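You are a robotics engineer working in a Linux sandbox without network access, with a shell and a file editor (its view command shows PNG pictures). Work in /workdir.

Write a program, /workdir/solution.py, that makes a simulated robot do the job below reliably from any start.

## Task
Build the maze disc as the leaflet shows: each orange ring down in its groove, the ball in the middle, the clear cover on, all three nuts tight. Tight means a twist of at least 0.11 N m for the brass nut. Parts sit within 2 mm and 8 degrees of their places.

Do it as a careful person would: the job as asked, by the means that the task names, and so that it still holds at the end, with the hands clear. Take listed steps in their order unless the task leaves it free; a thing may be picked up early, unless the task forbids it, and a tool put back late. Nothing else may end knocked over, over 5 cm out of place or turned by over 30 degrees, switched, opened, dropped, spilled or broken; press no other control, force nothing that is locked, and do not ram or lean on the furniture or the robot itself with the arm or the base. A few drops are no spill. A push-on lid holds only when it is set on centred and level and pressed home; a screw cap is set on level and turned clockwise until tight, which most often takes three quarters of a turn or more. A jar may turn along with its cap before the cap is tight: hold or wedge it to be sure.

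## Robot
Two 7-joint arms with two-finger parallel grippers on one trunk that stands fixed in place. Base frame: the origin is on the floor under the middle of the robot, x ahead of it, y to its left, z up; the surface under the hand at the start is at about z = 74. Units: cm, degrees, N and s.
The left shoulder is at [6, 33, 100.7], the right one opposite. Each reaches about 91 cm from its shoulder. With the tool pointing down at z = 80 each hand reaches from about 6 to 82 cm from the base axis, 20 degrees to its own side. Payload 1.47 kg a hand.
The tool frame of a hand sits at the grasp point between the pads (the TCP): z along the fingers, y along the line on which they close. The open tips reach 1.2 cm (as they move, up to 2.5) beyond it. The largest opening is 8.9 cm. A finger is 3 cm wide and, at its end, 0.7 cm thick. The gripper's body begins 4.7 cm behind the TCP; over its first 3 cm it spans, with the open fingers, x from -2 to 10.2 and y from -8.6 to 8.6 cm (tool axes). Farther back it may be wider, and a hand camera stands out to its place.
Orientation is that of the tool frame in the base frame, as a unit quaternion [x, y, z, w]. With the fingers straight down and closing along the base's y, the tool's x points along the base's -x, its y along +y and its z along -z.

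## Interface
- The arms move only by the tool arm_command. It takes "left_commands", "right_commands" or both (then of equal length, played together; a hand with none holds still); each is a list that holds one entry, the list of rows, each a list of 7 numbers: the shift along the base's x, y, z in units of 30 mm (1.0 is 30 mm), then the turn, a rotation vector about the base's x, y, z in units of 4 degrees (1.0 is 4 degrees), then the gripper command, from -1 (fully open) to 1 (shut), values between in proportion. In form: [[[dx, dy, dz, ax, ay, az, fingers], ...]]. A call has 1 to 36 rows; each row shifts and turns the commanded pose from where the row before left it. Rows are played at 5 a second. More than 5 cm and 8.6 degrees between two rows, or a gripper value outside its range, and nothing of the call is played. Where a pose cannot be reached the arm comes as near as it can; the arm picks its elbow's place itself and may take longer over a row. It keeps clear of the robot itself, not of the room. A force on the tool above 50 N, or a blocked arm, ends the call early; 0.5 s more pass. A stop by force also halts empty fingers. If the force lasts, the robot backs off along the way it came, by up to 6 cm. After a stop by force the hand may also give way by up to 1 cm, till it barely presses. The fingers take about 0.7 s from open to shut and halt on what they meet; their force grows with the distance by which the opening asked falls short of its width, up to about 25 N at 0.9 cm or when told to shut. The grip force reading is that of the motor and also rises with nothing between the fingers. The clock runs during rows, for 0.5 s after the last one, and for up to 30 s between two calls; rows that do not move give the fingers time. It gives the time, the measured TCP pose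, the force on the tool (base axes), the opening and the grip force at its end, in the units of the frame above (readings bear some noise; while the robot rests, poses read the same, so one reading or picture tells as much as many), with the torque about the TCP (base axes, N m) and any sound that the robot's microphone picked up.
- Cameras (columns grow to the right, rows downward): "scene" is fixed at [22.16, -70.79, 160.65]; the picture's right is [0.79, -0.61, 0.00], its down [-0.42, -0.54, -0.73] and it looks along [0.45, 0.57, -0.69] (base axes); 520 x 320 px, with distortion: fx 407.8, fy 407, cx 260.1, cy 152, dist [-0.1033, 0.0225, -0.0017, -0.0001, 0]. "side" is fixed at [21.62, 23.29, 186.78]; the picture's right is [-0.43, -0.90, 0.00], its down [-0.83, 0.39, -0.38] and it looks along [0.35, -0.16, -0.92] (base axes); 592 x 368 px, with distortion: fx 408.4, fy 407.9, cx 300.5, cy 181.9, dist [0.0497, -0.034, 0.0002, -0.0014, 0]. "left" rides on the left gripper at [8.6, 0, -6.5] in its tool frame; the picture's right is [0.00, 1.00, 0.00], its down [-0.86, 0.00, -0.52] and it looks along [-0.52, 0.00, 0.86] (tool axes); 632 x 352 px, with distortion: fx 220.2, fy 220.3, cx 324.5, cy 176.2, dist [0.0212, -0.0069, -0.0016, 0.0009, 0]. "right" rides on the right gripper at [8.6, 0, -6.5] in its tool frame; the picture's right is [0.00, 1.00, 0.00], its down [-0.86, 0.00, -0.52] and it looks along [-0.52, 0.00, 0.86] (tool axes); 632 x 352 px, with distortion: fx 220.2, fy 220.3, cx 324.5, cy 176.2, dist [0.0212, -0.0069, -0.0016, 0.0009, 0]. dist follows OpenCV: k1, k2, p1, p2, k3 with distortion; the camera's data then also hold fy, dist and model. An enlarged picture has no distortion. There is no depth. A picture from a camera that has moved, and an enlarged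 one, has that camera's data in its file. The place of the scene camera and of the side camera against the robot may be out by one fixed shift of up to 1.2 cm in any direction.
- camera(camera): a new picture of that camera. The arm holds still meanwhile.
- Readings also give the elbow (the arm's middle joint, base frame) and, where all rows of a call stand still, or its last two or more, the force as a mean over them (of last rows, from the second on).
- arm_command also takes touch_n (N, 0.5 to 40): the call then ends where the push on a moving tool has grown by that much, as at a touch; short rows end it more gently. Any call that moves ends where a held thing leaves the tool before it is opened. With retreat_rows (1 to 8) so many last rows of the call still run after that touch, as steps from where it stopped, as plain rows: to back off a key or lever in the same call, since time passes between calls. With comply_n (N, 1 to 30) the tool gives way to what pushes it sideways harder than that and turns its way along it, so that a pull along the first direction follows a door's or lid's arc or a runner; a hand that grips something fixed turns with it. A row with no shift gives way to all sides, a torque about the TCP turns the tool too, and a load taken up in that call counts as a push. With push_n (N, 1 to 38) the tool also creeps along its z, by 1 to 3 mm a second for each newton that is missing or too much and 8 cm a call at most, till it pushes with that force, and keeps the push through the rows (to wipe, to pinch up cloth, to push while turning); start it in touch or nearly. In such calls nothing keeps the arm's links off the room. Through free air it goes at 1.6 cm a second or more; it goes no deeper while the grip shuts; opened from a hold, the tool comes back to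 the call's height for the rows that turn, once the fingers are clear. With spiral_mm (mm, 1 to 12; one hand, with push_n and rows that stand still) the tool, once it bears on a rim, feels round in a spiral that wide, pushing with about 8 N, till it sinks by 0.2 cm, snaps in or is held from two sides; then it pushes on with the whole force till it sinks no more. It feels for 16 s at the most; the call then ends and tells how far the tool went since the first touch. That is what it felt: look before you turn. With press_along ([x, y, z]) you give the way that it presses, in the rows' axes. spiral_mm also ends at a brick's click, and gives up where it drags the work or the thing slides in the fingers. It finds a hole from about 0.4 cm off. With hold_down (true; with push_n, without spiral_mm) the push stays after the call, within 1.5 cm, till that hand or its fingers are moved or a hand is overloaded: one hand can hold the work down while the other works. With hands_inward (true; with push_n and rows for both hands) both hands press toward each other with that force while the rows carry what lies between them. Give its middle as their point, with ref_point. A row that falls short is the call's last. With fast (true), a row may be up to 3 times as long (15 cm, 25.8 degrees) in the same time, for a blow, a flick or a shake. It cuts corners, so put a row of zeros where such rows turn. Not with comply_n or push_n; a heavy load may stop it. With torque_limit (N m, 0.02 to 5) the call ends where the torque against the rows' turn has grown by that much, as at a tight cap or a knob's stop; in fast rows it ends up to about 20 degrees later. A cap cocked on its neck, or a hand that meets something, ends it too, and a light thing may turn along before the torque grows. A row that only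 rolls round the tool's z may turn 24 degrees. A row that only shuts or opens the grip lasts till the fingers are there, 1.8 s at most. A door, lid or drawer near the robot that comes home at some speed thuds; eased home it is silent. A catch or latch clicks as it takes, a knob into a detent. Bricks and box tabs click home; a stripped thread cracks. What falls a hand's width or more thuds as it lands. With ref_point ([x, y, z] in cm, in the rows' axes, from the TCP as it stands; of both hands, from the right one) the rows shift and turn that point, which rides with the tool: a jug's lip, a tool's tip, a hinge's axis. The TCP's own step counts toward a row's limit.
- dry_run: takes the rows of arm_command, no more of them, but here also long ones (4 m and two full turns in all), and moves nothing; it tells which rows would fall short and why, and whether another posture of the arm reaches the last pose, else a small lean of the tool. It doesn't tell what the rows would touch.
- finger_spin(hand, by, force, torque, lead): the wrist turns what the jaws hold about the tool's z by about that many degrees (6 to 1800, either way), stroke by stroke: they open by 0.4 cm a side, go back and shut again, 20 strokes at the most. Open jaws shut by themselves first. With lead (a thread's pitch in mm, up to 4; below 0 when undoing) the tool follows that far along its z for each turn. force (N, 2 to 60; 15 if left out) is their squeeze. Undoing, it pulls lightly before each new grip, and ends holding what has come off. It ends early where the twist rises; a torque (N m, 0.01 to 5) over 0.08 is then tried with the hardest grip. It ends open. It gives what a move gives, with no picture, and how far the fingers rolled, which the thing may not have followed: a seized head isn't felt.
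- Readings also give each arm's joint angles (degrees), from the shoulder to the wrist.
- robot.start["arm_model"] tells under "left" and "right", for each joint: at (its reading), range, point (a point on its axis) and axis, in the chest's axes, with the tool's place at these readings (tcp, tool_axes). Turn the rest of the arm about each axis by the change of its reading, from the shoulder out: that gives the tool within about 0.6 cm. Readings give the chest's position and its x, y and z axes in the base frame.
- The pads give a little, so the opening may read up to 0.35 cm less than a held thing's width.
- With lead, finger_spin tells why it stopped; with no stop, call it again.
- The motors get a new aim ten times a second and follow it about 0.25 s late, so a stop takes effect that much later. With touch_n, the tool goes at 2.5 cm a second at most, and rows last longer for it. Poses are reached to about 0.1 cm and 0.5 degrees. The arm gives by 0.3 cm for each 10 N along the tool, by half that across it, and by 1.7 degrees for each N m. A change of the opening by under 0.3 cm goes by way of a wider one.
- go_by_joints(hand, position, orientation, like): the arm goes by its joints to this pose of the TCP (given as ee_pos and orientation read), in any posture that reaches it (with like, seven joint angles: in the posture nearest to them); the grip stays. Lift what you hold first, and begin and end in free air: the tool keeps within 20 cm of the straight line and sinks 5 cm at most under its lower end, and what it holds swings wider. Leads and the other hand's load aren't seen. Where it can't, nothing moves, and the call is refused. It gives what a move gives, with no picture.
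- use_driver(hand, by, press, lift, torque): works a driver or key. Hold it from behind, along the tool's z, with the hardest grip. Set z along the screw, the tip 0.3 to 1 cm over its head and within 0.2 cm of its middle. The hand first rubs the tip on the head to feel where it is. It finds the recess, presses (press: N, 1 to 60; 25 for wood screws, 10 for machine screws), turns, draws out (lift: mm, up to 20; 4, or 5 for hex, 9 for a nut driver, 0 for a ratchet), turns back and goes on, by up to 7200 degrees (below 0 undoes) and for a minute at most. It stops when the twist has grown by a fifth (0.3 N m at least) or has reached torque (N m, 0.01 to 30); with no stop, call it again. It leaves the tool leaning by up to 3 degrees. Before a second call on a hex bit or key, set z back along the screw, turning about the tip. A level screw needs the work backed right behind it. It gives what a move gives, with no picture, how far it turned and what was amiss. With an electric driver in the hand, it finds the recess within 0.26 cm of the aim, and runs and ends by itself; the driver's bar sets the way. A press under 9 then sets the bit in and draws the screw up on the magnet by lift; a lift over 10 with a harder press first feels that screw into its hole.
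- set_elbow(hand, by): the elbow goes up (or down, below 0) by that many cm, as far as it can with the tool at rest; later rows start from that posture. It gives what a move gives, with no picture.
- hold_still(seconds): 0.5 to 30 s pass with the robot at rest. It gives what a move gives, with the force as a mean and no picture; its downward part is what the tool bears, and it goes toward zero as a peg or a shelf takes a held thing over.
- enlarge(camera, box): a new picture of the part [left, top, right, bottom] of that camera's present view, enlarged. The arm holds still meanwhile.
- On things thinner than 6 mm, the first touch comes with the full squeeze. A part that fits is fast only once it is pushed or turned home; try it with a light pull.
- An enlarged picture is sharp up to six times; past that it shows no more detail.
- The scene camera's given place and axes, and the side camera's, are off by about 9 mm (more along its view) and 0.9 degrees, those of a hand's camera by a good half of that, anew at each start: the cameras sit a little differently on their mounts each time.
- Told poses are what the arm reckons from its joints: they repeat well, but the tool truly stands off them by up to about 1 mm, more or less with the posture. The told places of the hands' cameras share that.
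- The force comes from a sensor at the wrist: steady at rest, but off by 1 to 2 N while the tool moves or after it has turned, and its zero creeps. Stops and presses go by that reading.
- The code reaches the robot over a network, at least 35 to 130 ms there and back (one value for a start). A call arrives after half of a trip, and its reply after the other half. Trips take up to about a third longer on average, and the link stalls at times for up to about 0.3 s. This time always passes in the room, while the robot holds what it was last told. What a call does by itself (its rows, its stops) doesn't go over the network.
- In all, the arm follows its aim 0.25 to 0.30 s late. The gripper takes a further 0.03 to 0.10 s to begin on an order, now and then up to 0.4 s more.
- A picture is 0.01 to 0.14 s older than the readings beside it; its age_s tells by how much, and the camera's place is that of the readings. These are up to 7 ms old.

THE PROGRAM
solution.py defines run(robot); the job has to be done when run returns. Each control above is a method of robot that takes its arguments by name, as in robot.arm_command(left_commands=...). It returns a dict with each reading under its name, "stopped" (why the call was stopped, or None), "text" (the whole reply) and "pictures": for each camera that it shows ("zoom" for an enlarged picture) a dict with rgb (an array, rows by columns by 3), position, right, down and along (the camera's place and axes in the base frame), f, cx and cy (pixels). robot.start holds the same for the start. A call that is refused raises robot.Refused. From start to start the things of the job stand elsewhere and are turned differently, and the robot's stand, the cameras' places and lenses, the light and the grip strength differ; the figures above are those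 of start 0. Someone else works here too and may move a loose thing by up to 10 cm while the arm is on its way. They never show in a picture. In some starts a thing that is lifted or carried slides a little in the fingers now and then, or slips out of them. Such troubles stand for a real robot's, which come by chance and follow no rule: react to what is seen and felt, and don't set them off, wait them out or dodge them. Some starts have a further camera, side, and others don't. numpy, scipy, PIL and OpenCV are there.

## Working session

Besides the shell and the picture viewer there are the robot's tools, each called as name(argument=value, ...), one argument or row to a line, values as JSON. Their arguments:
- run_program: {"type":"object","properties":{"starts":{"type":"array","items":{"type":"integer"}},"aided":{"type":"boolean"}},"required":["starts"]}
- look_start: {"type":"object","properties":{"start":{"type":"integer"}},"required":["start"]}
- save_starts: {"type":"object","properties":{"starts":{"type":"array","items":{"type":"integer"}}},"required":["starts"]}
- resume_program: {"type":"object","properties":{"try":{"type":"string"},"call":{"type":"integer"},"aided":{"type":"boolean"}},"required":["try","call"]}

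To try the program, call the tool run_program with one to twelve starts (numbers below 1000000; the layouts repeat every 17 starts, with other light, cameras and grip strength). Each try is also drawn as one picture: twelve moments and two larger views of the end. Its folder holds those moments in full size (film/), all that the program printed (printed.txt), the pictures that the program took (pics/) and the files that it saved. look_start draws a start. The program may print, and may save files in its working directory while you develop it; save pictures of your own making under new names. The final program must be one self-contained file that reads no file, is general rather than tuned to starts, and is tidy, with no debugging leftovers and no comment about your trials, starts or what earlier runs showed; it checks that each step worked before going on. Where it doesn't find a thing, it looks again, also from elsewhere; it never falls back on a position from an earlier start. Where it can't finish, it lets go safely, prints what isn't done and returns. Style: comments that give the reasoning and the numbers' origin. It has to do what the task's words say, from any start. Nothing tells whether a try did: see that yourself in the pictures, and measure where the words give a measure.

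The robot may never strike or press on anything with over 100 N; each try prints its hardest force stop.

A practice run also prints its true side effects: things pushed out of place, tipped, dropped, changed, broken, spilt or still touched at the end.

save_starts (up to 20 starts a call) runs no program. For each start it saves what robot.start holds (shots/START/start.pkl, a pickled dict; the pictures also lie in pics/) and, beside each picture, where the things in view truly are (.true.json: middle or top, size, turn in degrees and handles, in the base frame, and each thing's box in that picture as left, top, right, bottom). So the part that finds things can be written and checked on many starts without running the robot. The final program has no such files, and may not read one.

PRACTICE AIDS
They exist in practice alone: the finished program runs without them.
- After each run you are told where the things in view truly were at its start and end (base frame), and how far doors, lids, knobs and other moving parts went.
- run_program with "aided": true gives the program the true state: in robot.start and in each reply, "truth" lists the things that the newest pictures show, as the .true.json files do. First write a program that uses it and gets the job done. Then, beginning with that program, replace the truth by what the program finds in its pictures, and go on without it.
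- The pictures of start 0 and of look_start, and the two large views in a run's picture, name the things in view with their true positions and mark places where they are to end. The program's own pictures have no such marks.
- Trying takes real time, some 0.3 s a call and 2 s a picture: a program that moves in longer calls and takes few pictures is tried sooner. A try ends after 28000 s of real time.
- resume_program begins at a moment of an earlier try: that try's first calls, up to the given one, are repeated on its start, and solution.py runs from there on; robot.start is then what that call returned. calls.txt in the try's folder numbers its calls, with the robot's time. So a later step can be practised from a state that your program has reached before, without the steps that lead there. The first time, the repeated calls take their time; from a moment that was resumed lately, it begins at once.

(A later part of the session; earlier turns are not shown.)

```bash
cd /workdir && cat src/35_parts.py src/40_arm.py
```

```text
def specks(view, grid, step, allowed, lonely):
    """Places where something small lies (a nut, the ball or neither), with that share of bare table around it."""
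    rough, width = view.sample(view.roughness(), grid + BALL_RADIUS * UP, 0.0), 0.7 / step
    xx, xy, yy = (width ** 2 * ndimage.gaussian_filter(rough, width, order=order) for order in ((2, 0), (1, 1), (0, 2)))
    # The lesser curvature: it is 0 along an edge, 0.012 on a faint ball and 0.07 on a nut.
    spot = -(xx + yy) / 2 - np.hypot((xx - yy) / 2, xy)
    seen, near = view.shows(grid, 3) & ~view.hides(grid), band(1.9, 2.6, step)
    bare = blur(view.sample(view.bare(), grid, 0.0) * seen, near) / (blur(seen, near) + 1e-3)
    found = [index for index in peaks(spot * (seen & allowed), 0.008, 3 / step, 60) if bare[index] >= lonely]
    return [Pose.level(grid[index]) for index in sorted(found, key=lambda index: -bare[index])[:12]]


class Ball(Part):
    name, extent, height = "ball", BALL_RADIUS, 2 * BALL_RADIUS
    # Where it is let go: the fingertips, 0.25 cm over its foot, just clear the smallest ring.
    seats = [Pose.level((RIM_HEIGHT - 0.05) * UP, yaw) for yaw in range(0, 360, 30)]
    leeway = (0.2, 180.0)
    solids = [(0, 0, 0, BALL_RADIUS, height)]

    def grips(self, lean):
        return [grip_at(BALL_RADIUS * UP, 0.35, yaw, lean, 2.6, 2 * BALL_RADIUS) for yaw in range(0, 360, 15)]

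    def spot_on_dish(self, view, grid, step):
        score = circle_score(view, grid + BALL_RADIUS * UP, step, BALL_RADIUS)
        return [Pose.level(grid[index]) for index in peaks(score, 0.3, 2 / step, 3)]

    def sight(self, view, near, within):
        """The ball's middle, shifted across the line of sight to where its outline is, and how well that shows."""
        facing, step = view.facing(near(BALL_RADIUS * UP)), 0.02 + within / 200
        flat = level_grid((0, 0), within + 1, step, 0.0)
        return best_of(circle_score(view, facing(flat), step, BALL_RADIUS), facing(flat), apart(flat, (0, 0)) < within)

    def glint(self, view, middle):
        """How far its brightest small spot outshines what is around: over 100 on polished steel, under 50 on plastic."""
        flat = level_grid((0, 0), 1.0, 0.04, 0.0)
        light = cv2.GaussianBlur(view.sample(view.brightness(), view.facing(middle)(flat), 0.0), (0, 0), 1)
        spots = cv2.morphologyEx(light, cv2.MORPH_TOPHAT, cv2.getStructuringElement(cv2.MORPH_ELLIPSE, (15, 15)))
        return spots[apart(flat, (0, 0)) < 0.45].max()

    def measure(self, view, near):
        middle, share = self.sight(view, near, 2.0)
        middle = view.on_plane(view.project(middle), near.p[2] + BALL_RADIUS)[0]
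        print("      ball share", share, self.glint(view, middle))  #D
        return Pose(middle - BALL_RADIUS * UP, near.R) if share > 0.42 and self.glint(view, middle) > 80 else None

    def measure_aloft(self, view, near):
        """The pads hide its sides, so less of its outline shows. How far off it is doesn't show at all."""
        middle, share = self.sight(view, near, 0.8)
        print("      ball aloft share", share)  #D
        return near.shifted(middle - near(BALL_RADIUS * UP)) if share > 0.25 else None

    def confirm(self, view, pose):
        seen = self.measure_aloft(view, pose)
        print("    confirm", seen and (seen.p - pose.p) * 10)  #D
        return pose.shifted((seen.p - pose.p) / 2) if seen and np.linalg.norm(seen.p - pose.p) < 0.17 else None


class Nut(Part):
    extent, height = NUT_RADIUS, NUT_HEIGHT
    solids = [(0, 0, 0, NUT_RADIUS, NUT_HEIGHT)]
    leeway = (0.15, 3.0)      # the wrist has to roll about the nut's own axis
    middle = (NUT_COLLAR + NUT_HEIGHT) / 2 * UP       # of its knurl
    corners = np.vstack([around(np.zeros(3), NUT_COLLAR), around(NUT_COLLAR * UP, NUT_RADIUS, NUT_HEIGHT - NUT_COLLAR)])
    rests = (0, 50, 90, 180)      # its tilt: upright, and after a fall on collar and knurl, on its knurl, or upside down

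    def __init__(self, name, angle):
        self.name, self.stud = name, STUD_RADIUS * radial(angle) + STUD_TOP * UP
        foot = STUD_RADIUS * radial(angle) + (RIM_HEIGHT + COVER_THICKNESS) * UP
        self.seats = [Pose.level(foot, yaw) for yaw in range(0, 360, 30)]

    def grips(self, lean):
        return [grip_at(1.0 * UP, 0.5, yaw, lean, 3.2, 2 * NUT_RADIUS) for yaw in range(0, 360, 15)]

    def turning_grips(self, pose):
        """Grips on the knurl of a toppled nut, closing across its axis.

        They hold it toward the pads' corner that is lowest when the hand leans far to set it down.
        Beyond a lean of 10 degrees the other corner would leave no hold.
        """
        ground = Pose.level(self.ground_under(pose), bearing(pose.R[:, 2]))
        grips = [grip_at(ground.inverse()(pose(self.middle)), 0.5, yaw, lean, 3.2, 2 * NUT_RADIUS, aside=aside)
                 for lean, aside in ((10, -0.3), (0, -0.5), (-20, -0.8), (-40, -0.8))
                 for yaw in range(0, 360, 30 if pose.tilt > 170 else 180)]
        return [dataclasses.replace(grip, hand=pose.inverse() @ ground @ grip.hand) for grip in grips]

    def edges(self, view, pose, reach):
        """The bore and the rim of the flat top, which may be lighter or darker than what is behind."""
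        points, out = (np.vstack(part) for part in zip(arc(NUT_BORE, NUT_HEIGHT), arc(NUT_FACE, NUT_HEIGHT, spacing=0.1)))
        uv, normals = across(view, pose, points, np.cross(UP, out))
        return find_edges(view, view.rgb, pose, points, uv, normals, reach, least=4.0)

    def spot_on_dish(self, view, grid, step):
        """By its round top, or by its colour if it has toppled."""
        scores = (circle_score(view, grid + NUT_HEIGHT * UP, step, NUT_FACE),
                  blur(view.sample(view.brass(), grid + UP, 0.0), band(0, 0.8, step)))
        return [Pose.level(grid[index]) for score in scores for index in peaks(score, 0.4, 2 / step, 4)]

    def sight(self, view, near, within):
        """near, shifted in the plane of its top to where face and bore match best, and how well."""
        step = 0.025
        flat = level_grid((0, 0), within + 1.2, step, 0.0)
        grid = near(flat + NUT_HEIGHT * UP)
        score = np.minimum(circle_score(view, grid, step, NUT_BORE), circle_score(view, grid, step, NUT_FACE) + 0.2)
        shift, share = best_of(score, flat, apart(flat, (0, 0)) < within)
        return near.shifted(near.R @ shift), share

    def contours(self, toward):
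        """The edges that show from that direction (in its own frame), with their tangents.

        The bore, which is wider at the foot, tells one end from the other, so it counts threefold.
        """
        lines = []
        for radius, z, weight in ((NUT_BORE + 0.06, 0.0, 3), (NUT_COLLAR, 0.0, 1), (NUT_FACE, NUT_COLLAR, 1),
                                  (NUT_RADIUS, NUT_HEIGHT, 1), (NUT_BORE, NUT_HEIGHT, 3)):
            points, out = arc(radius, z, spacing=0.07)
            lines.append((points, weight * np.cross(UP, out)))
        for side in radial(bearing(toward) + np.array([90, -90])):
            lines.append(segment(NUT_COLLAR * side, NUT_COLLAR * (side + UP), 14))
            lines.append(segment(NUT_RADIUS * side + NUT_COLLAR * UP, NUT_RADIUS * side + NUT_HEIGHT * UP, 24))
        points, tangents = (np.vstack(part) for part in zip(*lines))
        sight = points[:, None] + np.arange(0.1, 2.5, 0.05)[:, None] * toward
        radius = np.where(sight[..., 2] > NUT_COLLAR + 0.03, NUT_RADIUS, NUT_COLLAR)
        shown = ~((apart(sight, (0, 0)) < radius - 0.05) & (abs(sight[..., 2] - NUT_HEIGHT / 2) < NUT_HEIGHT / 2 - 0.05)).any(axis=1)
        return points[shown], tangents[shown]

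    def fallen(self, view, ground, within):
        """The best of all the ways in which it may lie near that point on the ground, and how well that matches."""
        facing, step = view.facing(ground + UP), 0.04
        flat = level_grid((0, 0), within + 1.4, step, 0.0)
        # Where its faces glare, only the knurl shows as brass.
        allowed = (apart(flat, (0, 0)) < within) & (blur(view.sample(view.brass(), facing(flat), 0.0), band(0, 1, step)) > 0.15)
        self.brassy = blur(view.sample(view.brass(), facing(flat), 0.0), band(0, 1, step))[apart(flat, (0, 0)) < within].max()  #D
        if not allowed.any():
            return None, 0.0
        field, distance, found = edge_field(view, facing(flat), step), np.linalg.norm(view.pose.p - facing.p), []
        for tilt in self.rests:
            for heading in range(0, 360, 5) if tilt % 180 else [0]:
                axes = turn(heading * UP) @ turn([0.0, tilt, 0.0])
                points, tangents = self.contours(facing.R[:, 2] @ axes)
                points, tangents = (points - self.middle) @ axes.T @ facing.R, tangents @ axes.T @ facing.R
                seen = points[:, :2] * distance / (distance - points[:, 2:])
                shift, share = best_of(contour_score(field, step, seen, tangents[:, :2]), flat, allowed)
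                found.append((self.resting(view, facing(shift), axes, ground[2]), share))
        self.table = {t: round(float(max(f[1] for f in found if abs(f[0].tilt - t) < 1)), 2) for t in self.rests}  #D
        print("      nut fallen", self.table)  #D
        return max(found, key=lambda entry: entry[1])

    def measure(self, view, near):
        """From straight above, a nut that is upside down passes as upright. The slanted look before a grip tells."""
        ground = self.ground_under(near)
        pose, share = self.sight(view, Pose.level(ground, near.yaw), 2.0)
        print("      nut share", share)  #D
        if share < 0.82:
            other, match = self.fallen(view, ground, 2.0)
            if match > 0.55 and other.toppled:
                return other
        return fit_pose(self.edges, [view], pose, ON_TABLE * NO_YAW, (0.06,))[0] if share > 0.68 else None

    def measure_aloft(self, view, near):
        """Its pose at any height and tilt, which the size and shape of its top tell, or None."""
        pose, share = fit_pose(self.edges, [view], self.sight(view, near, 1.0)[0], FREE * NO_YAW, (0.2, 0.12, 0.06, 0.04))
        print("      nut aloft share", share)  #D
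        return pose if share > 0.8 else None


class Cover(Part):
    """The clear cover. Once its faint holes have been found, its x runs through one of them."""
    name, extent, height = "cover", COVER_RADII[1], KNOB_TOP
    seats = [Pose.level(RIM_HEIGHT * UP, angle) for angle in STUD_ANGLES]
    solids = [(0, 0, 0, extent, COVER_THICKNESS), (0, 0, 0, KNOB_RADIUS, KNOB_TOP)]
    perches = (RIM_HEIGHT,)

    def grips(self, lean):
        return [grip_at(1.2 * UP, 0.55, yaw, lean, 4.2, 2 * KNOB_RADIUS, ground=COVER_THICKNESS)
                for yaw in range(0, 360, 15)]

    def edges(self, view, pose, reach):
        """Both sides of the opaque edge, which is bluer than the table and than the clear middle."""
        eye = pose.inverse()(view.pose.p)
        inner, outer = (arc(radius, COVER_THICKNESS, spacing=0.4) for radius in COVER_RADII)
        # Where the camera is beyond the edge, its outline is the lower corner.
        outer[0][outer[1] @ eye > COVER_RADII[1], 2] = 0.0
        points, bluer = np.vstack([inner[0], outer[0]]), np.vstack([inner[1], -outer[1]])
        uv, normals = across(view, pose, points, np.cross(UP, bluer))
        normals *= np.sign(((view.project(pose(points + 0.01 * bluer)) - uv) * normals).sum(axis=1))[:, None]
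        return find_edges(view, 300 * view.tint(2, 0), pose, points, uv, normals, reach, least=2.0)

    def knob_score(self, view, grid, step):
        """How much darker than its surroundings a disc of the knob's size is, 0 to 1."""
        light = view.sample(view.brightness(), grid, 255.0)
        return 1 - blur(light, band(0, 0.9, step)) / (blur(light, band(2.2, 3.0, step)) + 1)

    def spot(self, view, grid, step):
        """A disc that hazes the table blue, around a dark knob. It lies about 1 cm up, on its rest."""
        haze = np.clip(view.sample(view.tint(2, 0), grid + UP, 0.0), 0, 0.05) * ~view.hides(grid + UP) / 0.05
        disc = blur(haze, band(2.5, 9.5, step)) - blur(haze, band(11, 13, step))
        knob = self.knob_score(view, grid + 2 * UP, step) * (disc > 0.3) * ~view.hides(grid + 2 * UP)
        return [Pose.level(grid[index] + UP) for index in peaks(knob * disc, 0.1, 8 / step, 2)]

    def spot_on_dish(self, view, grid, step):
        knob = self.knob_score(view, grid + 1.1 * UP, step) * ~view.hides(grid + 1.1 * UP)
        return [Pose.level(grid[index]) for index in peaks(knob, 0.2, 4 / step)]

    def measure(self, view, near):
        """Its pose but for the turn. It may hang off its rest or lie on a stud: up to 3 cm higher, and tilted."""
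        grid = level_grid(near.p, 5.5, 0.1, near.p[2] + 1.1)
        knob, darkness = best_of(self.knob_score(view, grid, 0.1), grid, (apart(grid, near.p) < 2.5) & ~view.hides(grid))
        starts = [Pose(view.on_plane(view.project(knob), knob[2] + rise)[0] - 1.1 * UP, near.R) for rise in (0.0, 1.5, 3.0)]
        pose, share = max((fit_pose(self.edges, [view], start, 1.5 * FREE * NO_YAW, (1.2, 0.8, 0.4, 0.2, 0.1))
                           for start in starts), key=lambda fit: fit[1])
        print("      cover", darkness, share, pose.p, pose.tilt)  #D
        return pose if darkness > 0.2 and share > 0.5 else None

    def measure_aloft(self, view, near):
        pose, share = fit_pose(self.edges, [view], near, FREE * NO_YAW, (1.2, 0.6, 0.3, 0.15, 0.1))
        print("      cover aloft share", share)  #D
        return pose if share > 0.6 else None

    def lies_at(self, view, seat):
        """Whether it lies flat there. On a single stud it would stand 6 mm higher and tilt by 4 degrees."""
        pose, share = fit_pose(self.edges, [view], seat, FREE * NO_YAW, (0.6, 0.3, 0.15, 0.1))
        print("    cover check", seat.error_to(pose) * [10, 10, 10, 1, 1, 1], share)  #D
        return share > 0.35 and np.linalg.norm(pose.p - seat.p) < 0.25 and pose.tilt < 1.2

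    def hole_scores(self, view, pose, angles):
        """How well a hole's upper and lower edge match at each of these angles, 0 to 1."""
        step, middle = 0.03, (angles[0] + angles[-1]) / 2
        stretch = pose @ Pose.level(STUD_RADIUS * radial(middle), middle)
        places = stretch.inverse()(pose(STUD_RADIUS * radial(angles)))[:, :2]
        half = np.round((abs(places).max(axis=0) + 0.7) / step)
        score = sum(circle_score(view, stretch(level_grid((0, 0), half * step, step, z)), step, HOLE_RADIUS, masked=False)
                    for z in (0.0, COVER_THICKNESS)) / 2
        # The pose may be off by a millimetre toward the middle or away from it, and by half that along the rim.
        score = ndimage.maximum_filter(score, (9, 3))
        return pick(score, (places / step + half)[:, ::-1])

    def gauge(self, arm, held, rings):
        """The turn is found too. To each side of the fingers the camera sees a third of the rim, and so one hole."""
        held = super().gauge(arm, held, rings)
        if held is None:
            return None
        lens = bearing(held.inverse()(CAMERA_AT))
        turns = np.arange(0.0, 120.0, 0.1)
        total = np.zeros(len(turns))
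        for first in round(lens) + np.array([30, 70, 110, -70, -110, -150]):
            angles = first + np.arange(0.0, 40.0, 0.1)
            view = arm.look_at(*[around(place, 0.9) for place in (arm.pose @ held)(STUD_RADIUS * radial(angles[::21]))])
            # Grain and reflections alone score up to about 0.15.
            total[np.round(angles * 10).astype(int) % len(turns)] += np.maximum(self.hole_scores(view, view.tool @ held, angles) - 0.15, 0)
        total = ndimage.gaussian_filter1d(total, 3, mode="wrap")
        best = turns[total.argmax()]
        print("      holes", best, total.max(), total[abs(wrap(turns - best, 120)) > 3].max())  #D
        sure = total.max() > 0.08 + 1.5 * total[abs(wrap(turns - best, 120)) > 3].max()
        return held @ Pose.level((0, 0, 0), best) if sure else None


def find_stud(view, place):
    """Where a stud's flat end shows within 1.2 cm of place (7 degrees of the dish's turn), or None."""
    grid = level_grid(place, 1.5, 0.015, place[2])
    tip, share = best_of(circle_score(view, grid, 0.015, STUD_TIP), grid, apart(grid, place) < 1.2)
    print("      stud", (tip - place) * 10, share)  #D
    return tip if share > 0.55 else None


# --------------------------------------------------------------------------------- arms
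class Link:
    """The connection to the robot; it keeps the newest readings."""

    def __init__(self, robot):
        self.robot, self.readings = robot, robot.start

    def call(self, control, **arguments):
        try:
            reply = getattr(self.robot, control)(**arguments)
        except self.robot.Refused as refusal:
            raise Trouble(f"{control} was refused: {refusal}") from refusal
        if "left_ee_pos" in reply:
            self.readings = reply
        return reply


class Arm:
    """One arm with its gripper and camera.

    Every move counts from the measured pose, so repeating it takes out the servo's error.
    """

    def __init__(self, link, side):
        self.link, self.side = link, side
        self.sign = 1 if side == "left" else -1
        start = link.robot.start
        self.shoulder = (np.array(start["chest position"])
                         + np.array(start["arm_model"][side]["point"][0]) @ np.array(start["chest axes"]))
        self.lens = View(start["pictures"][side])
        self.mount = np.zeros(6)
        self.places = []          # the camera's told place in the tool frame, from each picture
        self.fingers = -1.0       # the gripper command
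        self.load = None

    def reading(self, name):
        return self.link.readings[f"{self.side}_{name}"]

    @property
    def pose(self):
        return Pose(np.array(self.reading("ee_pos")),
                    Rotation.from_quat(self.reading("orientation")).as_matrix())

    @property
    def opening(self):
        return self.reading("finger_gap")

    @property
    def load_pose(self):
        return self.pose @ self.load.held

    # ---- what it can reach
    def slack(self, pose):
        """How many cm the arm could stretch beyond this pose."""
        axis = pose.R[:, 2]
        out = pose.p - WRIST_BACK * axis - self.shoulder
        aside = out - (out @ axis) * axis
        return ARM_STRETCH - np.linalg.norm(out - WRIST_ASIDE * aside / np.linalg.norm(aside))

    def yaw_for(self, point, winding):
        return bearing(point - self.shoulder) + self.sign * winding

    def winding(self, pose):
        """The wrist's roll, 0 to 360, from the camera facing the shoulder. Its stops lie at both ends."""
        return self.sign * (bearing(-upright(pose.R)[:, 0]) - bearing(pose.p - self.shoulder)) % 360

    def wound(self):
        """The present winding. Near the stops only the last joint tells which end it is at."""
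        last_joint = self.reading("joint angles")[6] + 180
        return last_joint + wrap(self.winding(self.pose) - last_joint)

    def facing(self, point, distance, winding, lean=0.0):
        """The tool pose that puts point on the camera's axis, that far from the lens."""
        pose = Pose.tool(point, self.yaw_for(point, winding), lean)
        return pose.shifted(-pose.R @ (CAMERA_AT + distance * CAMERA_AXES[:, 2]))

    # ---- moving
    def path(self, start, wound, target, step):
        """Poses from start to target, step cm and 8 degrees apart at most (a row allows 8.6).

        The wrist rolls the way that stays off its stops. The line bends around the shoulder,
        where the arm would have to fold so far that its elbow swings over.
        """
        leans = [turn_vector(upright(pose.R).T @ pose.R) for pose in (start, target)]
        roll, length = self.winding(target) - wound, np.linalg.norm(target.p - start.p)
        nearest = min(48, apart(start.p, self.shoulder), apart(target.p, self.shoulder))
        degrees = abs(roll) + np.linalg.norm(leans[1] - leans[0]) + 1.2 * np.degrees(length / nearest)
        count, poses = int(np.ceil(max(length / step, degrees / 8, 1))), []
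        for share in np.arange(1, count + 1) / count:
            p = start.p + share * (target.p - start.p)
            p = p + max(nearest - apart(p, self.shoulder), 0) * radial(bearing(p - self.shoulder))
            down = Pose.tool(p, self.yaw_for(p, wound + share * roll))
            poses.append(Pose(p, down.R @ turn(leans[0] + share * (leans[1] - leans[0]))))
        return poses

    def play(self, steps, **options):
        """Play steps of six numbers, in cm and degrees. Returns why they ended early, or None."""
        rows = [[*map(float, np.divide(step, [3, 3, 3, 4, 4, 4])), self.fingers] for step in steps]
        for first in range(0, len(rows), 36):
            reply = self.link.call("arm_command", **{f"{self.side}_commands": [rows[first:first + 36]]}, **options)
            why = reply["stopped"] or next((f"{key}: {reply[key]}" for key in reply if "out of reach" in key), None)
            if why:
                return why
        return None

    def go(self, *targets, step=3.0):
        """Move through the targets. The arm follows 0.3 s late, so it rests for two rows at each."""
        poses, wound = [self.pose], self.wound()
        for target in targets:
            if target is targets[-1] or np.linalg.norm(poses[-1].error_to(target)) > 0.3:
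                poses += self.path(poses[-1], wound, target, step) + [target] * 2
                wound = self.winding(target)
        why = self.play([before.error_to(after) for before, after in zip(poses, poses[1:-1])])
        if why or np.linalg.norm(self.pose.p - targets[-1].p) > 1.0:
            raise Trouble(f"the {self.side} hand did not get to its aim ({why})")

    def settle(self, target, within=0.1):
        """Go to target, anew if need be: each move scatters by about 0.6 mm and 0.3 degrees."""
        errors = []  #D
        for _ in range(8):
            self.go(target, step=1.0)
            error = self.pose.error_to(target)
            errors.append(f"{10*np.linalg.norm(error[:3]):.2f}/{np.linalg.norm(error[3:]):.2f}")  #D
            if np.linalg.norm(error[:3]) < within and np.linalg.norm(error[3:]) < max(6 * within, 0.4):
                break
        print("      settle", *errors)  #D

    def advance(self, depth, newtons, step=0.2):
        """Creep along the fingers by depth, or till something pushes back. True if something did."""
        count = int(np.ceil(depth / step))
        why = self.play([[*depth / count * self.pose.R[:, 2], 0, 0, 0]] * count, touch_n=newtons)
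        if why and "as much as was asked" not in why:
            raise Trouble(f"the {self.side} hand was stopped ({why})")
        return why is not None

    def set_fingers(self, opening, wait=True):
        """Without waiting, they move during the next rows."""
        self.fingers = float(np.clip(1 - 2 * opening / FULL_OPENING, -1, 1))
        if wait:
            self.play(np.zeros((3, 6)))

    def raise_elbow(self):
        """Bring the elbow back over the line from shoulder to hand, where all joints have room."""
        pose = self.pose
        like = [-self.sign * bearing(pose.p - self.shoulder), 20, 0, 100, 0, 70, self.wound() - 180]
        with contextlib.suppress(Trouble):      # refused: the arm can go on as it is
            self.link.call("go_by_joints", hand=self.side, position=pose.p.tolist(),
                           orientation=self.reading("orientation"), like=[float(angle) for angle in like])

    # ---- seeing
    def view(self, picture):
        """The mean over all pictures takes out the readings' rounding and the arm's last settling (0.3 mm)."""
        self.places.append(self.pose.inverse()(picture["position"]))
        return View(picture, self.mount, self.opening, np.mean(self.places, axis=0))

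    def look(self):
        return self.view(self.link.call("camera", camera=self.side)["pictures"][self.side])

    def look_at(self, *points):
        """A picture enlarged (six times at most: more shows no more) to just hold these points."""
        self.lens.told = self.pose @ Pose(CAMERA_AT, CAMERA_AXES)
        self.lens.set_mount(self.mount)
        size = np.array([self.lens.width, self.lens.height])
        uv = np.clip(self.lens.project(np.vstack(points)), 0, size)
        share = max(((uv.max(axis=0) - uv.min(axis=0)) / size).max(), 1 / 6)
        if share > 0.9:
            return self.look()
        half = share * size / 2
        middle = np.clip((uv.max(axis=0) + uv.min(axis=0)) / 2, half, size - half)
        box = [int(round(side)) for side in (*middle - half, *middle + half)]
        return self.view(self.link.call("enlarge", camera=self.side, box=box)["pictures"]["zoom"])
```

```bash
cd /workdir && cat src/50_dish.py src/60_bench.py
```

```text
# ------------------------------------------------------------------- the dish, calibration
def spot_dish(view, floor):
    """The middle of the best green disc of the dish's size, and how well it matches (0 to 1)."""
    step = 0.4
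    grid = level_grid((58, 0), (32, 60), step, floor + RIM_HEIGHT / 2)
    green = view.sample(view.greenness() / (view.brightness() + 20), grid, 0.0) > 0.2
    score = blur(green, band(0, 9.5, step)) - blur(green, band(11.5, 14, step))
    best = np.unravel_index(score.argmax(), score.shape)
    return np.r_[grid[best][:2], floor], score[best]


def align_dish(view, near):
    """The dish's level pose in one close view, from the pattern of grooves and bridges.

    An uncalibrated camera may be nearer or farther than told, so heights are tried too.
    """
    step, light = 0.08, view.dish_light()
    pattern = sum(band(r.outer + 0.1, r.outer + 0.5, step, 8.2) + band(r.inner - 0.5, r.inner - 0.1, step, 8.2)
                  - 2 * band(r.inner, r.outer, step, 8.2) for r in RINGS)
    tries = []
    for rise in np.arange(-3.0, 3.1, 0.3):
        grid = level_grid(near, 12, step, near[2] + rise)
        score = np.where(apart(grid, near) < 4, blur(view.sample(light, grid, 100.0), pattern), -np.inf)
        tries.append((score.max(), grid[np.unravel_index(score.argmax(), score.shape)]))
    centre = max(tries, key=lambda entry: entry[0])[1]
    yaws, offsets = np.arange(0.0, 360.0, 0.5), np.linspace(-0.5, 0.5, 11)
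    bridges = sum(view.sample(light, centre + ring.radius * radial(
        yaws[:, None] + ring.bridge + ring.bridge_width * offsets), 0.0).mean(axis=1) for ring in RINGS)
    return Pose.level(centre, yaws[bridges.argmax()])


def calibrate(views, dish, dish_sigma):
    """Find a camera's mount and the dish's level pose together, from views of the empty dish.

    Rolling the wrist between the views tells the two apart. The mount's sigma is the
    robot's stated error. Returns the mount, the dish and the share of edges that fit.
    """
    sigma = np.r_[np.full(6, 0.8), dish_sigma]
    seen = [fit_pose(DISH.edges, [view], align_dish(view, dish.p), FREE, (0.3, 0.2, 0.1))[0] for view in views]
    sets = [DISH.edges(view, pose, 0.08) for view, pose in zip(views, seen)]
    start = Pose.level(dish.p, seen[0].yaw) if dish_sigma[3] > 1 else dish

    def unpack(x):
        return x[:6], start.nudged(np.r_[x[6:9], 0, 0, x[9]])

    def residuals(x):
        mount, pose = unpack(x)
        misfits = []
        for edges in sets:
            edges.view.set_mount(mount)
            # A view's errors come from the arm's posture (0.5 mm), so its points count as few.
            misfits.append(edges.misfit(pose) / 0.05 * np.sqrt(12 / max(len(edges.points), 12)))
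        return np.r_[np.concatenate(misfits), x / sigma]

    x = least_squares(residuals, np.zeros(10), loss="soft_l1", f_scale=1.0).x
    residuals(x)
    mount, pose = unpack(x)
    share = sum((abs(e.misfit(pose)) < 0.12).sum() for e in sets) / max(sum(e.sought for e in sets), 1)
    return mount, pose, share


# ---------------------------------------------------------------------------- the bench
def hand_points(opening):
    """Points on the outside of the hand, in the tool frame: fingers, links, body, camera and wrist."""
    profile = [(0, 0), (0.35, 0), *((FINGER_END + FINGER_TAPER * z, z) for z in np.arange(0, 1.5, 0.2)), (3.6, 3.8)]
    fingers = [[x, side * (opening / 2 + y), fingertip(opening) - z] for x in np.linspace(-1.5, 1.5, 11)
               for side in (-1, 1) for y, z in profile]
    links = [[x, side * (opening / 2 + 4.2), -4.7] for x in (-2, 2) for side in (-1, 1)]
    body = [[x, y, -7.7] for x in (-4, 0, 4) for y in (-8, -4, 0, 4, 8)]
    return np.vstack([fingers, links, body, around(CAMERA_AT, 2.5, 1.8), around(-20 * UP, 10)])


def find_leaflets(views, area):
    """Where leaflets stand on a grid of 0.25 cm: for each, the x of its foot and its least and greatest y.

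    Paper is both lighter and bluer than wood, so a foot is a long, straight step in both.
    What no view shows may be paper too.
    """
    def paper_begins(view, grid):
        light, blue = (ndimage.uniform_filter(view.sample(image, grid, 0.0), 3)
                       for image in (np.log(view.rgb[..., 2] + 20), view.tint(2, 0)))
        no_wood = view.hides(grid) | (view.sample(view.orange(), grid, 1.0) > 0.5)
        return (light[4:] - light[:-4] > 0.06) & (blue[4:] - blue[:-4] > 0.02) & ~(no_wood[:-4] | no_wood[1:-3] | no_wood[2:-2])

    foot = np.zeros(area.shape[:2], bool)
    for view in views:
        # Seen aslant, the sheet's side edge prolongs the foot by 8 % of the way from the camera.
        beyond = area + (area - view.pose.p) * [0, 0.07, 0]
        foot[2:-2] |= ndimage.binary_opening(paper_begins(view, area) & paper_begins(view, beyond), np.ones((1, 32)))
    # A ring that lies before a foot hides 12 cm of it at most.
    foot |= ndimage.binary_closing(ndimage.binary_dilation(foot, np.ones((3, 1))), np.ones((1, 48)))
    boxes = [area[box] for box in ndimage.find_objects(ndimage.label(foot)[0])]
    leaflets = [(box[..., 0].min(), box[..., 1].min(), box[..., 1].max()) for box in boxes]
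    if not any(high - low > 30 for _, low, high in leaflets):
        return [(area[0, 0, 0], -np.inf, np.inf)]
    nearest, seen = min(leaflets)[0], area[0, np.any([view.shows(area).all(axis=0) for view in views], axis=0), 1]
    return leaflets + [(nearest, -np.inf, seen.min()), (nearest, seen.max(), np.inf)]


class Bench:
    """What is known of the table and of the things on it."""
    CELL = 0.5
    HALF_AREA = (32.0, 56.0)      # around the dish; beyond it are the table's edges and another kit

    def __init__(self):
        self.rings = [copy.copy(ring) for ring in RINGS]
        self.ball, self.cover = Ball(), Cover()
        self.nuts = [Nut(f"nut {number}", angle) for number, angle in enumerate(STUD_ANGLES, 1)]
        self.parts = [*self.rings, self.ball, self.cover, *self.nuts]
        self.table = TABLE_GUESS
        self.dish = self.cells = self.bare = None
        self.leaflets = []

    def set_dish(self, dish):
        self.dish, self.table = dish, dish.p[2] - FLOOR_HEIGHT
        self.cells = level_grid(dish.p, self.HALF_AREA, self.CELL, self.table)
        self.bare = np.zeros(self.cells.shape[:2], bool)
        self.note_leaflets([])

    def note_leaflets(self, views):
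        """They stand somewhere in the 16 cm behind the dish's plate."""
        self.leaflets = find_leaflets(views, level_grid(self.dish.p + [20, 0, 0], (8, 70), 0.25, self.table))

    @property
    def level(self):
        """The TCP's height on its way: fingers and load, 3.5 cm lower, clear studs and knob (4.9 cm)."""
        return self.table + 9.5

    def clear_x(self, z):
        """Up to this x a hand with its TCP at height z may roll as it likes. With the largest ring it sweeps 16 cm."""
        return min(self.leaflets, default=[np.inf])[0] + LEAFLET_RUN * (z - self.table - 4) - 16

    def over(self, hand):
        """The hand, drawn back along its fingers to the height at which it travels."""
        return hand.backed(max(self.level - hand.p[2], 0) / -hand.R[2, 2])

    def in_dish(self, point):
        return apart(point, self.dish.p) < RIM_RADII[1]

    def ground(self, point):
        """The height at which something would lie at that point."""
        if not self.in_dish(point):
            return self.table
        return self.dish.p[2] + self.cover.fitted * (RIM_HEIGHT + COVER_THICKNESS)

    def others(self, part):
        return [other for other in self.parts if other is not part and not other.missing]

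    def rings_beside(self, part):
        """If it is a ring, the others with their poses: their colour does not tell them from it."""
        return [(ring, ring.pose) for ring in self.others(part) if ring in self.rings and part in self.rings]

    def gaps(self, points, part=None):
        """The distance of each point from the dish, the leaflet and all known parts but this one."""
        things = [(self.dish, DISH.solids)] + [(other.pose, other.solids) for other in self.others(part)]
        centres = np.array([pose([x, y, top]) for pose, solids in things for x, y, _, _, top in solids])
        inner, outer = np.array([solid[2:4] for _, solids in things for solid in solids]).T
        radius = apart(points[:, None], centres)
        tubes = np.hypot(np.maximum(np.maximum(inner - radius, radius - outer), 0),
                         np.maximum(points[:, 2:] - centres[:, 2], 0))
        x, y, z = points.T
        leaflets = [np.hypot(np.maximum(np.maximum(low - y, y - high), 0),
                             np.maximum(foot + LEAFLET_RUN * (z - self.table) - x, 0) / np.hypot(1, LEAFLET_RUN))
                    for foot, low, high in self.leaflets]
        return np.min([tubes.min(axis=1), *leaflets], axis=0)

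    def explains(self, view, part, pose):
        """Whether something known accounts for what looks like the part: a nut, or a leaflet's drawing."""
        if pose.toppled:      # such a match is rough, so nothing at all may stand in the line of sight
            line = view.facing(pose(part.height / 2 * UP))(np.outer(np.arange(0.0, 4.0, 0.3), UP))
            return self.gaps(line, part).min() == 0
        return any(other in self.nuts and apart(other.pose.p, pose.p) < 1.2 for other in self.others(part))

    def note_bare(self, view, centre, radius):
        seen = (apart(self.cells, centre) < radius) & view.shows(self.cells, 3) & ~view.hides(self.cells)
        self.bare[seen] = view.sample(view.bare(), self.cells, 0.0)[seen] > 0.5

    def free_places(self, part):
        """Places 2 cm apart where the part and the fingers fit on bare table, and the room to spare."""
        room = self.CELL * ndimage.distance_transform_edt(np.pad(ndimage.median_filter(self.bare, 3), 1))[1:-1, 1:-1]
        for other in self.others(part):
            room = np.minimum(room, apart(self.cells, other.pose.p) - other.extent)
        cells, spare = self.cells[::4, ::4], room[::4, ::4] - max(part.extent + 1.5, 4.0)
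        free = (spare >= 0) & (cells[..., 0] <= self.clear_x(self.level) + 3)
        return cells[free], spare[free]
```

```bash
cd /workdir && cat src/70_hands.py
```

```text
# ---------------------------------------------------------------- finding and handling
@dataclasses.dataclass
class Load:
    part: Part
    grip: Grip
    held: Pose            # the part in the tool frame


def cheapest(options):
    """The rest of the (cost, ...) tuple with the least cost, or None if all cost infinitely much."""
    best = min(options, key=lambda option: option[0], default=(np.inf,))
    return best[1:] if np.isfinite(best[0]) else None


class Hands:
    """Both arms at the bench: how they get about, find a part, pick it up and put it down."""

    def __init__(self, robot):
        self.link, self.bench = Link(robot), Bench()
        self.arms = [Arm(self.link, side) for side in ("left", "right")]
        self.builder = None

    # ---- getting about
    def travel(self, arm, target):
        """Draw back, cross at a safe height and come down to target. The other arm makes way first."""
        for other in self.arms:
            if other is not arm:
                self.park(other)
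        self.cross(arm, target)

    def cross(self, arm, target):
        bench = self.bench
        ends = [bench.over(arm.pose), bench.over(target)]
        # Near the leaflet the hand only moves straight toward it or away from it.
        leave, arrive = (end.shifted([min(bench.clear_x(end.p[2]) - end.p[0], 0), 0, 0]) for end in ends)
        if arm.load is None and abs(arm.reading("joint angles")[2]) > 35:
            # A move by joints may sink by 5 cm.
            arm.go(ends[0], leave, leave.at_height(max(leave.p[2], bench.level + 7)))
            arm.raise_elbow()
            arm.go(arrive, ends[1], target)
        elif np.linalg.norm(ends[0].error_to(ends[1]) / [1, 1, 1, 5, 5, 5]) < 2:
            arm.go(*ends, target)
        else:
            arm.go(ends[0], leave, arrive, ends[1], target)

    def park(self, arm):
        """Out to its own side, beyond the other arm's reach, and far enough out not to fold up."""
        place = arm.shoulder + [34, 32 * arm.sign, 0]
        if apart(arm.pose.p, place) > 2:
            self.cross(arm, Pose.tool(place, arm.yaw_for(place, 30)))

    def nearest_arm(self, point):
        return min(self.arms, key=lambda arm: apart(arm.shoulder, point))

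    def strain(self, arm, hand, opening, part=None):
        """How awkward a hand pose is: a few units, or infinite if it is out of reach or blocked."""
        slack, winding = min(arm.slack(hand), arm.slack(self.bench.over(hand))), arm.winding(hand)
        # The last joint stops 5 degrees short of a full turn, and the elbow's place adds up to 17.
        if slack < 0.5 or abs(winding - 180) > 158:
            return np.inf
        gap = self.bench.gaps(hand(hand_points(opening)), part).min()
        return 3 / (slack + 0.5) + ((winding - 180) / 140) ** 4 + 0.5 / (gap + 0.1) if gap > 0.01 else np.inf

    def look_down(self, arm, point, distance):
        """Bring the camera straight over point, or as near to that as the arm and the leaflet allow."""
        arm.set_fingers(FULL_OPENING, wait=False)
        for back in range(0, 40, 4):
            below = point + back * radial(bearing(arm.shoulder - point))
            # Fingers slanting inward suit near places, fingers slanting outward far ones.
            poses = [arm.facing(below, distance, winding, -CAMERA_SLANT) for winding in (25, 180)]
            best = cheapest((abs(arm.slack(pose) - 15), pose) for pose in poses if arm.slack(pose) > 3
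                            and self.bench.gaps(pose(hand_points(FULL_OPENING))).min() > 1.5)
            if best:
                return self.travel(arm, *best)
        raise Trouble("the camera cannot get over the table")

    # ---- finding
    def scan(self, point, distance=30.0, lonely=0.8):
        """Look at the table within 20 cm of point, and note what is bare and which missing parts are there."""
        bench, arm, step = self.bench, self.nearest_arm(point), 0.15
        self.look_down(arm, np.r_[point[:2], bench.table], distance)
        view = arm.look()
        bench.note_bare(view, point, 28)
        grid = level_grid(point, 30, step, bench.table)

        def in_tile(places):
            return (abs(places - point)[..., :2] < 20).all(-1) & (abs(places - bench.dish.p)[..., :2] < bench.HALF_AREA).all(-1)

        for part in (*bench.rings, bench.cover):
            for pose in part.spot(view, grid, step) if part.missing else []:
                if part.missing and in_tile(pose.p):
                    self.identify(arm, [part], pose)
        # Only a ring that was seen before can have fallen.
        for ring in (ring for ring in bench.rings if ring.topples and ring.missing and ring.pose):
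            for pose in ring.spot_on_side(view.without(bench.rings_beside(ring)), grid, step):
                if ring.missing and in_tile(pose.p):
                    self.identify(arm, [ring], pose)
        for pose in specks(view, grid, step, in_tile(grid) & (apart(grid, bench.dish.p) > FIXTURE_RADIUS), lonely):
            small = [part for part in (*bench.nuts, bench.ball) if part.missing]
            if small and all(apart(pose.p, other.pose.p) > 1.5 for other in (*bench.nuts, bench.ball) if not other.missing):
                self.identify(arm, small, pose)
        return view

    def scan_dish(self, part, distance):
        """A part that has fallen may lie on the dish or lean on it."""
        bench, arm, step = self.bench, self.builder, 0.1
        self.look_down(arm, bench.dish.p, distance + part.extent)
        half = RIM_RADII[1] + part.extent
        view = arm.look_at(around(bench.dish.p, half + part.extent)).without(bench.rings_beside(part))
        for z in bench.ground(bench.dish.p) + np.array(part.perches):
            for pose in part.spot_on_dish(view, level_grid(bench.dish.p, half + part.extent, step, z), step):
                if part.missing and apart(pose.p, bench.dish.p) < half:
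                    self.identify(arm, [part], pose)

    def identify(self, arm, parts, near):
        """Take a close look at near, and note if one of these parts lies there. Any missing nut stands for all."""
        view = arm.look_at(parts[0].outline(near, 2.5)).without(self.bench.rings_beside(parts[0]))
        for part in {type(part): part for part in reversed(parts)}.values():
            pose = part.measure(view, near)
            print("    identify", part.name, near.p, pose and (pose.p, round(pose.yaw, 1), round(pose.tilt, 1)))  #D
            if pose and not self.bench.explains(view, part, pose):
                part.pose, part.missing = pose, False
                return

    def stations(self, xs, ys):
        return [self.bench.dish.p + [x, y, 0] for y in ys for x in xs]

    def survey(self):
        """One pass over the whole table, in tiles of 28 by 24 cm that each picture overlaps well."""
        points = self.stations([-14], (-12, 12, 36)) + self.stations([14], (36, 12, -12, -36)) + self.stations([-14], [-36])
        self.bench.note_leaflets([self.scan(point) for point in points])

    def search(self, part):
        """Look where it last was, then all around, and then again from nearer and from in between."""
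        last = (part.pose or self.bench.dish).p
        passes = [([last], 30, 0.4), (self.stations((-14, 14), (-36, -12, 12, 36)), 30, 0.6),
                  (self.stations((-24, 0, 24), (-48, -24, 0, 24, 48)), 22, 0.3)]
        for points, distance, lonely in passes:
            for point in sorted(points, key=lambda point: apart(point, last)):
                if part.missing:
                    self.scan(point, distance, lonely)
            if part.missing:
                self.scan_dish(part, distance - 5)
            if not part.missing:
                return
        raise Hopeless(f"the {part.name} is nowhere to be seen")

    # ---- planning
    def opening_for(self, grip, pose):
        return grip.narrow if self.bench.in_dish(pose.p) else grip.opening

    def taking_cost(self, arm, part, pose, grip):
        hand = pose @ grip.hand
        failures = sum(np.linalg.norm(hand.error_to(failed) / [2, 2, 2, 25, 25, 25]) < 1 for failed in part.failed_grips)
        return grip.cost + 5 * failures + self.strain(arm, hand, self.opening_for(grip, pose), part)

    def seat_for(self, part, hand, opening):
        """The cost of the builder's best way to put the part in (hand is in the part's frame), and that seat."""
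        seats = [self.bench.dish @ seat for seat in part.seats]
        return min(((self.strain(self.builder, seat @ hand, opening, part), seat) for seat in seats),
                   key=lambda option: option[0])

    def straight_way(self, part, pose):
        """The builder and its best grip from straight above that serves at the seat too, or None."""
        costs = [(self.taking_cost(self.builder, part, pose, grip), grip) for grip in part.grips(0)]
        return cheapest((cost + self.seat_for(part, grip.hand, grip.narrow)[0], self.builder, grip)
                        for cost, grip in costs if np.isfinite(cost))

    def any_way(self, part):
        """The best arm and grip to pick the part up at all. Leaning 40 degrees adds 15 cm of reach."""
        return cheapest((self.taking_cost(arm, part, part.pose, grip), arm, grip) for arm in self.arms
                        for lean in (0, -10, -20, -30, -40, 10, 20) for grip in part.grips(lean))

    def resting_place(self, arm):
        """A free place for the arm's load, from which the builder can take it, or None."""
        part, grip = arm.load.part, arm.load.grip
        now = arm.load_pose
        places, spare = self.bench.free_places(part)
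        costs = (apart(places, now.p) / 20 + 3 / (spare + 1) + abs(apart(places, self.builder.shoulder) - 56) / 6
                 + np.maximum(48 - apart(places, arm.shoulder), 0) / 3)
        poses = (Pose.level(place, now.yaw + bearing(place - arm.shoulder) - bearing(now.p - arm.shoulder) + roll)
                 for place in places[np.argsort(costs)] for roll in (0, 40, -40))
        reached = (pose for pose in poses if self.strain(arm, pose @ grip.hand, grip.opening, part) < 4)
        return next((pose for pose in itertools.islice(reached, 60) if self.straight_way(part, pose)), None)

    # ---- picking up and putting down
    def fetch(self, part):
        """End with the builder holding the part from straight above."""
        for _ in range(10):
            if part.missing:
                self.search(part)
            if part.pose.toppled:
                self.turn_over(part)
                continue
            way = self.straight_way(part, part.pose)
            if way:
                if self.take(part, *way):
                    return
                continue
            # It has to be moved first. Parts have left the table since it was last seen.
            shoulder = self.builder.shoulder
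            self.scan(shoulder + 56 * radial(bearing(part.pose.p - shoulder)))
            way = self.any_way(part)
            if not way:
                part.missing = True
                raise Trouble(f"no hand can get at the {part.name}")
            if self.take(part, *way):
                place = self.resting_place(way[0])
                if not place:
                    raise Trouble(f"there is no free place for the {part.name}")
                self.put_down(way[0], place)
        raise Trouble(f"the {part.name} is never where it was seen")

    def turn_over(self, part):
        """Turn a toppled part toward upright, by taking it with the hand at one lean and setting it down at another.

        The hand nears the table when it leans back by 62 degrees, or sideways by 40. That is enough, since a nut
        drops upright from a tilt of 30 and a ring from 60, and either onto its side from 110.
        """
        bench = self.bench
        # With these windings the hand leans across the arm. Toward the shoulder the wrist would be straight and could not follow.
        leans = ([(Pose.tool(np.zeros(3), 0, lean), 90) for lean in range(-62, 11, 2)]
                 + [(Pose(np.zeros(3), DOWN @ turn([side, 0.0, 0.0])), 180) for side in (-40, 40)])

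        def tilt(lean, grip):
            return (lean[0] @ grip.hand.inverse()).tilt

        way = cheapest((self.taking_cost(arm, part, part.pose, grip) + min(tilt(lean, grip) for lean in leans) / 5, arm, grip)
                       for grip in part.turning_grips(part.pose) for arm in self.arms)
        if not way:
            part.missing = True
            raise Trouble(f"no hand can get at the toppled {part.name}")
        arm, grip = way
        hand, winding = min(leans, key=lambda lean: tilt(lean, grip))
        axes = (hand @ grip.hand.inverse()).R
        tilted = Pose(part.middle_height(axes) * UP - axes @ part.middle, axes)
        # Near the dish all things are known that the leaning hand might meet.
        places, spare = bench.free_places(part)
        costs = apart(places, bench.dish.p) / 6 + 6 / (spare + 1) + abs(apart(places, arm.shoulder) - 52) / 3
        poses = (Pose.level(place, arm.yaw_for(place, winding)) @ tilted for place in places[np.argsort(costs)])
        pose = next((pose for pose in poses if self.strain(arm, pose @ grip.hand, grip.opening, part) < 1), None)
        if not pose:
            raise Hopeless(f"there is no room to turn the {part.name} over")
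        print("  stand up", round(part.pose.tilt), round(pose.tilt), pose.p, arm.winding(pose @ grip.hand))  #D
        if self.take(part, arm, grip):
            self.put_down(arm, pose)
            print("    joints", arm.reading("joint angles"), arm.reading("elbow"))  #D
            part.missing = True

    def take(self, part, arm, grip):
        """Pick the part up. False if the last look shows it elsewhere, which needs a new plan."""
        bench, planned = self.bench, part.pose @ grip.hand
        print(f"  take {part.name} {arm.side} at {planned.p} lean {grip.lean} winding {arm.winding(planned):.0f} slack {arm.slack(planned):.1f} t={self.link.readings['clock']}")  #D
        arm.set_fingers(self.opening_for(grip, part.pose), wait=False)
        self.travel(arm, bench.over(planned))
        pose = part.measure(arm.look_at(part.outline(part.pose, 2.5)).without(bench.rings_beside(part)), part.pose)
        print("    look", pose and (pose.p, round(pose.yaw, 1), round(pose.tilt, 1), (pose.p - part.pose.p) * 10), np.array(arm.reading("joint angles")))  #D
        if pose is None:
            part.missing = True
            part.failed_grips += (planned,)
            return False
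        if part is not bench.cover and pose.tilt < 1 and abs(pose.p[2] - bench.table) < 0.2:
            pose = Pose.level([*pose.p[:2], bench.table], pose.yaw)       # one picture tells heights poorly
        part.pose, hand = pose, pose @ grip.hand
        if part.home is None or pose.toppled or apart(pose.p, bench.dish.p) > RIM_RADII[1] + part.extent:
            part.home = pose
        if np.linalg.norm(hand.error_to(planned) / [1, 1, 1, 6, 6, 6]) > 1:
            return False

        # No grip is deeper than 1.3 cm, so the fingers are still over the part when they line up.
        arm.settle(hand.backed(1.5))
        if not arm.advance(1.5, newtons=4, step=0.4):
            arm.settle(hand)
        before = arm.pose
        # A touch within the last 2 mm is only a finger's back brushing a neighbour.
        blocked = np.linalg.norm(before.p - hand.p) > 0.2
        if not blocked:
            arm.set_fingers(0)
        print("    grip", blocked, arm.opening, grip.width, arm.reading("grip_force"), arm.pose.error_to(hand)[:3] * 10)  #D
        if blocked or not grip.fits(arm.opening):
            part.failed_grips += (hand,)
            arm.set_fingers(self.opening_for(grip, pose))
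            raise Trouble(f"the fingers {'met something on their way to' if blocked else 'did not close on'} the {part.name}")
        # The fingers centre the part between them.
        held = before.inverse() @ pose
        held.p[1] = grip.hand.inverse().p[1]
        arm.load = Load(part, grip, held)
        arm.go(bench.over(arm.pose), step=1.5)
        return True

    def put_down(self, arm, pose):
        print("  put down", arm.load.part.name, pose.p, round(pose.yaw))  #D
        self.travel(arm, (pose @ arm.load.held.inverse()).backed(2.0))
        arm.advance(2.6, newtons=3)
        part = arm.load.part
        self.let_go(arm, arm.load.grip.opening)
        part.pose = part.home = pose

    def put_back(self, arm):
        """Put the load where it last lay on the table, or on a free place if that is taken or out of reach."""
        part, grip = arm.load.part, arm.load.grip
        taken = any(apart(other.pose.p, part.home.p) < other.extent + part.extent for other in self.bench.others(part))
        barred = taken or not np.isfinite(self.strain(arm, part.home @ grip.hand, grip.opening, part))
        self.put_down(arm, (barred and not part.home.toppled and self.resting_place(arm)) or part.home)

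    def let_go(self, arm, opening):
        arm.load.part.pose, arm.load = arm.load_pose, None
        arm.set_fingers(opening)
        arm.go(self.bench.over(arm.pose), step=1.0)

    def recover(self):
        """After a trouble, end with both hands empty and raised."""
        for arm in self.arms:
            if arm.load and not arm.load.grip.fits(arm.opening):
                part, fell_from = arm.load.part, arm.load_pose.p
                part.pose, part.missing = Pose.level([*fell_from[:2], self.bench.ground(fell_from)]), True
                arm.load = None
            arm.go(self.bench.over(arm.pose), step=1.0)
            if arm.load:
                arm.load.part.failed_grips += (arm.load.part.home @ arm.load.grip.hand,)
                self.put_back(arm)
```

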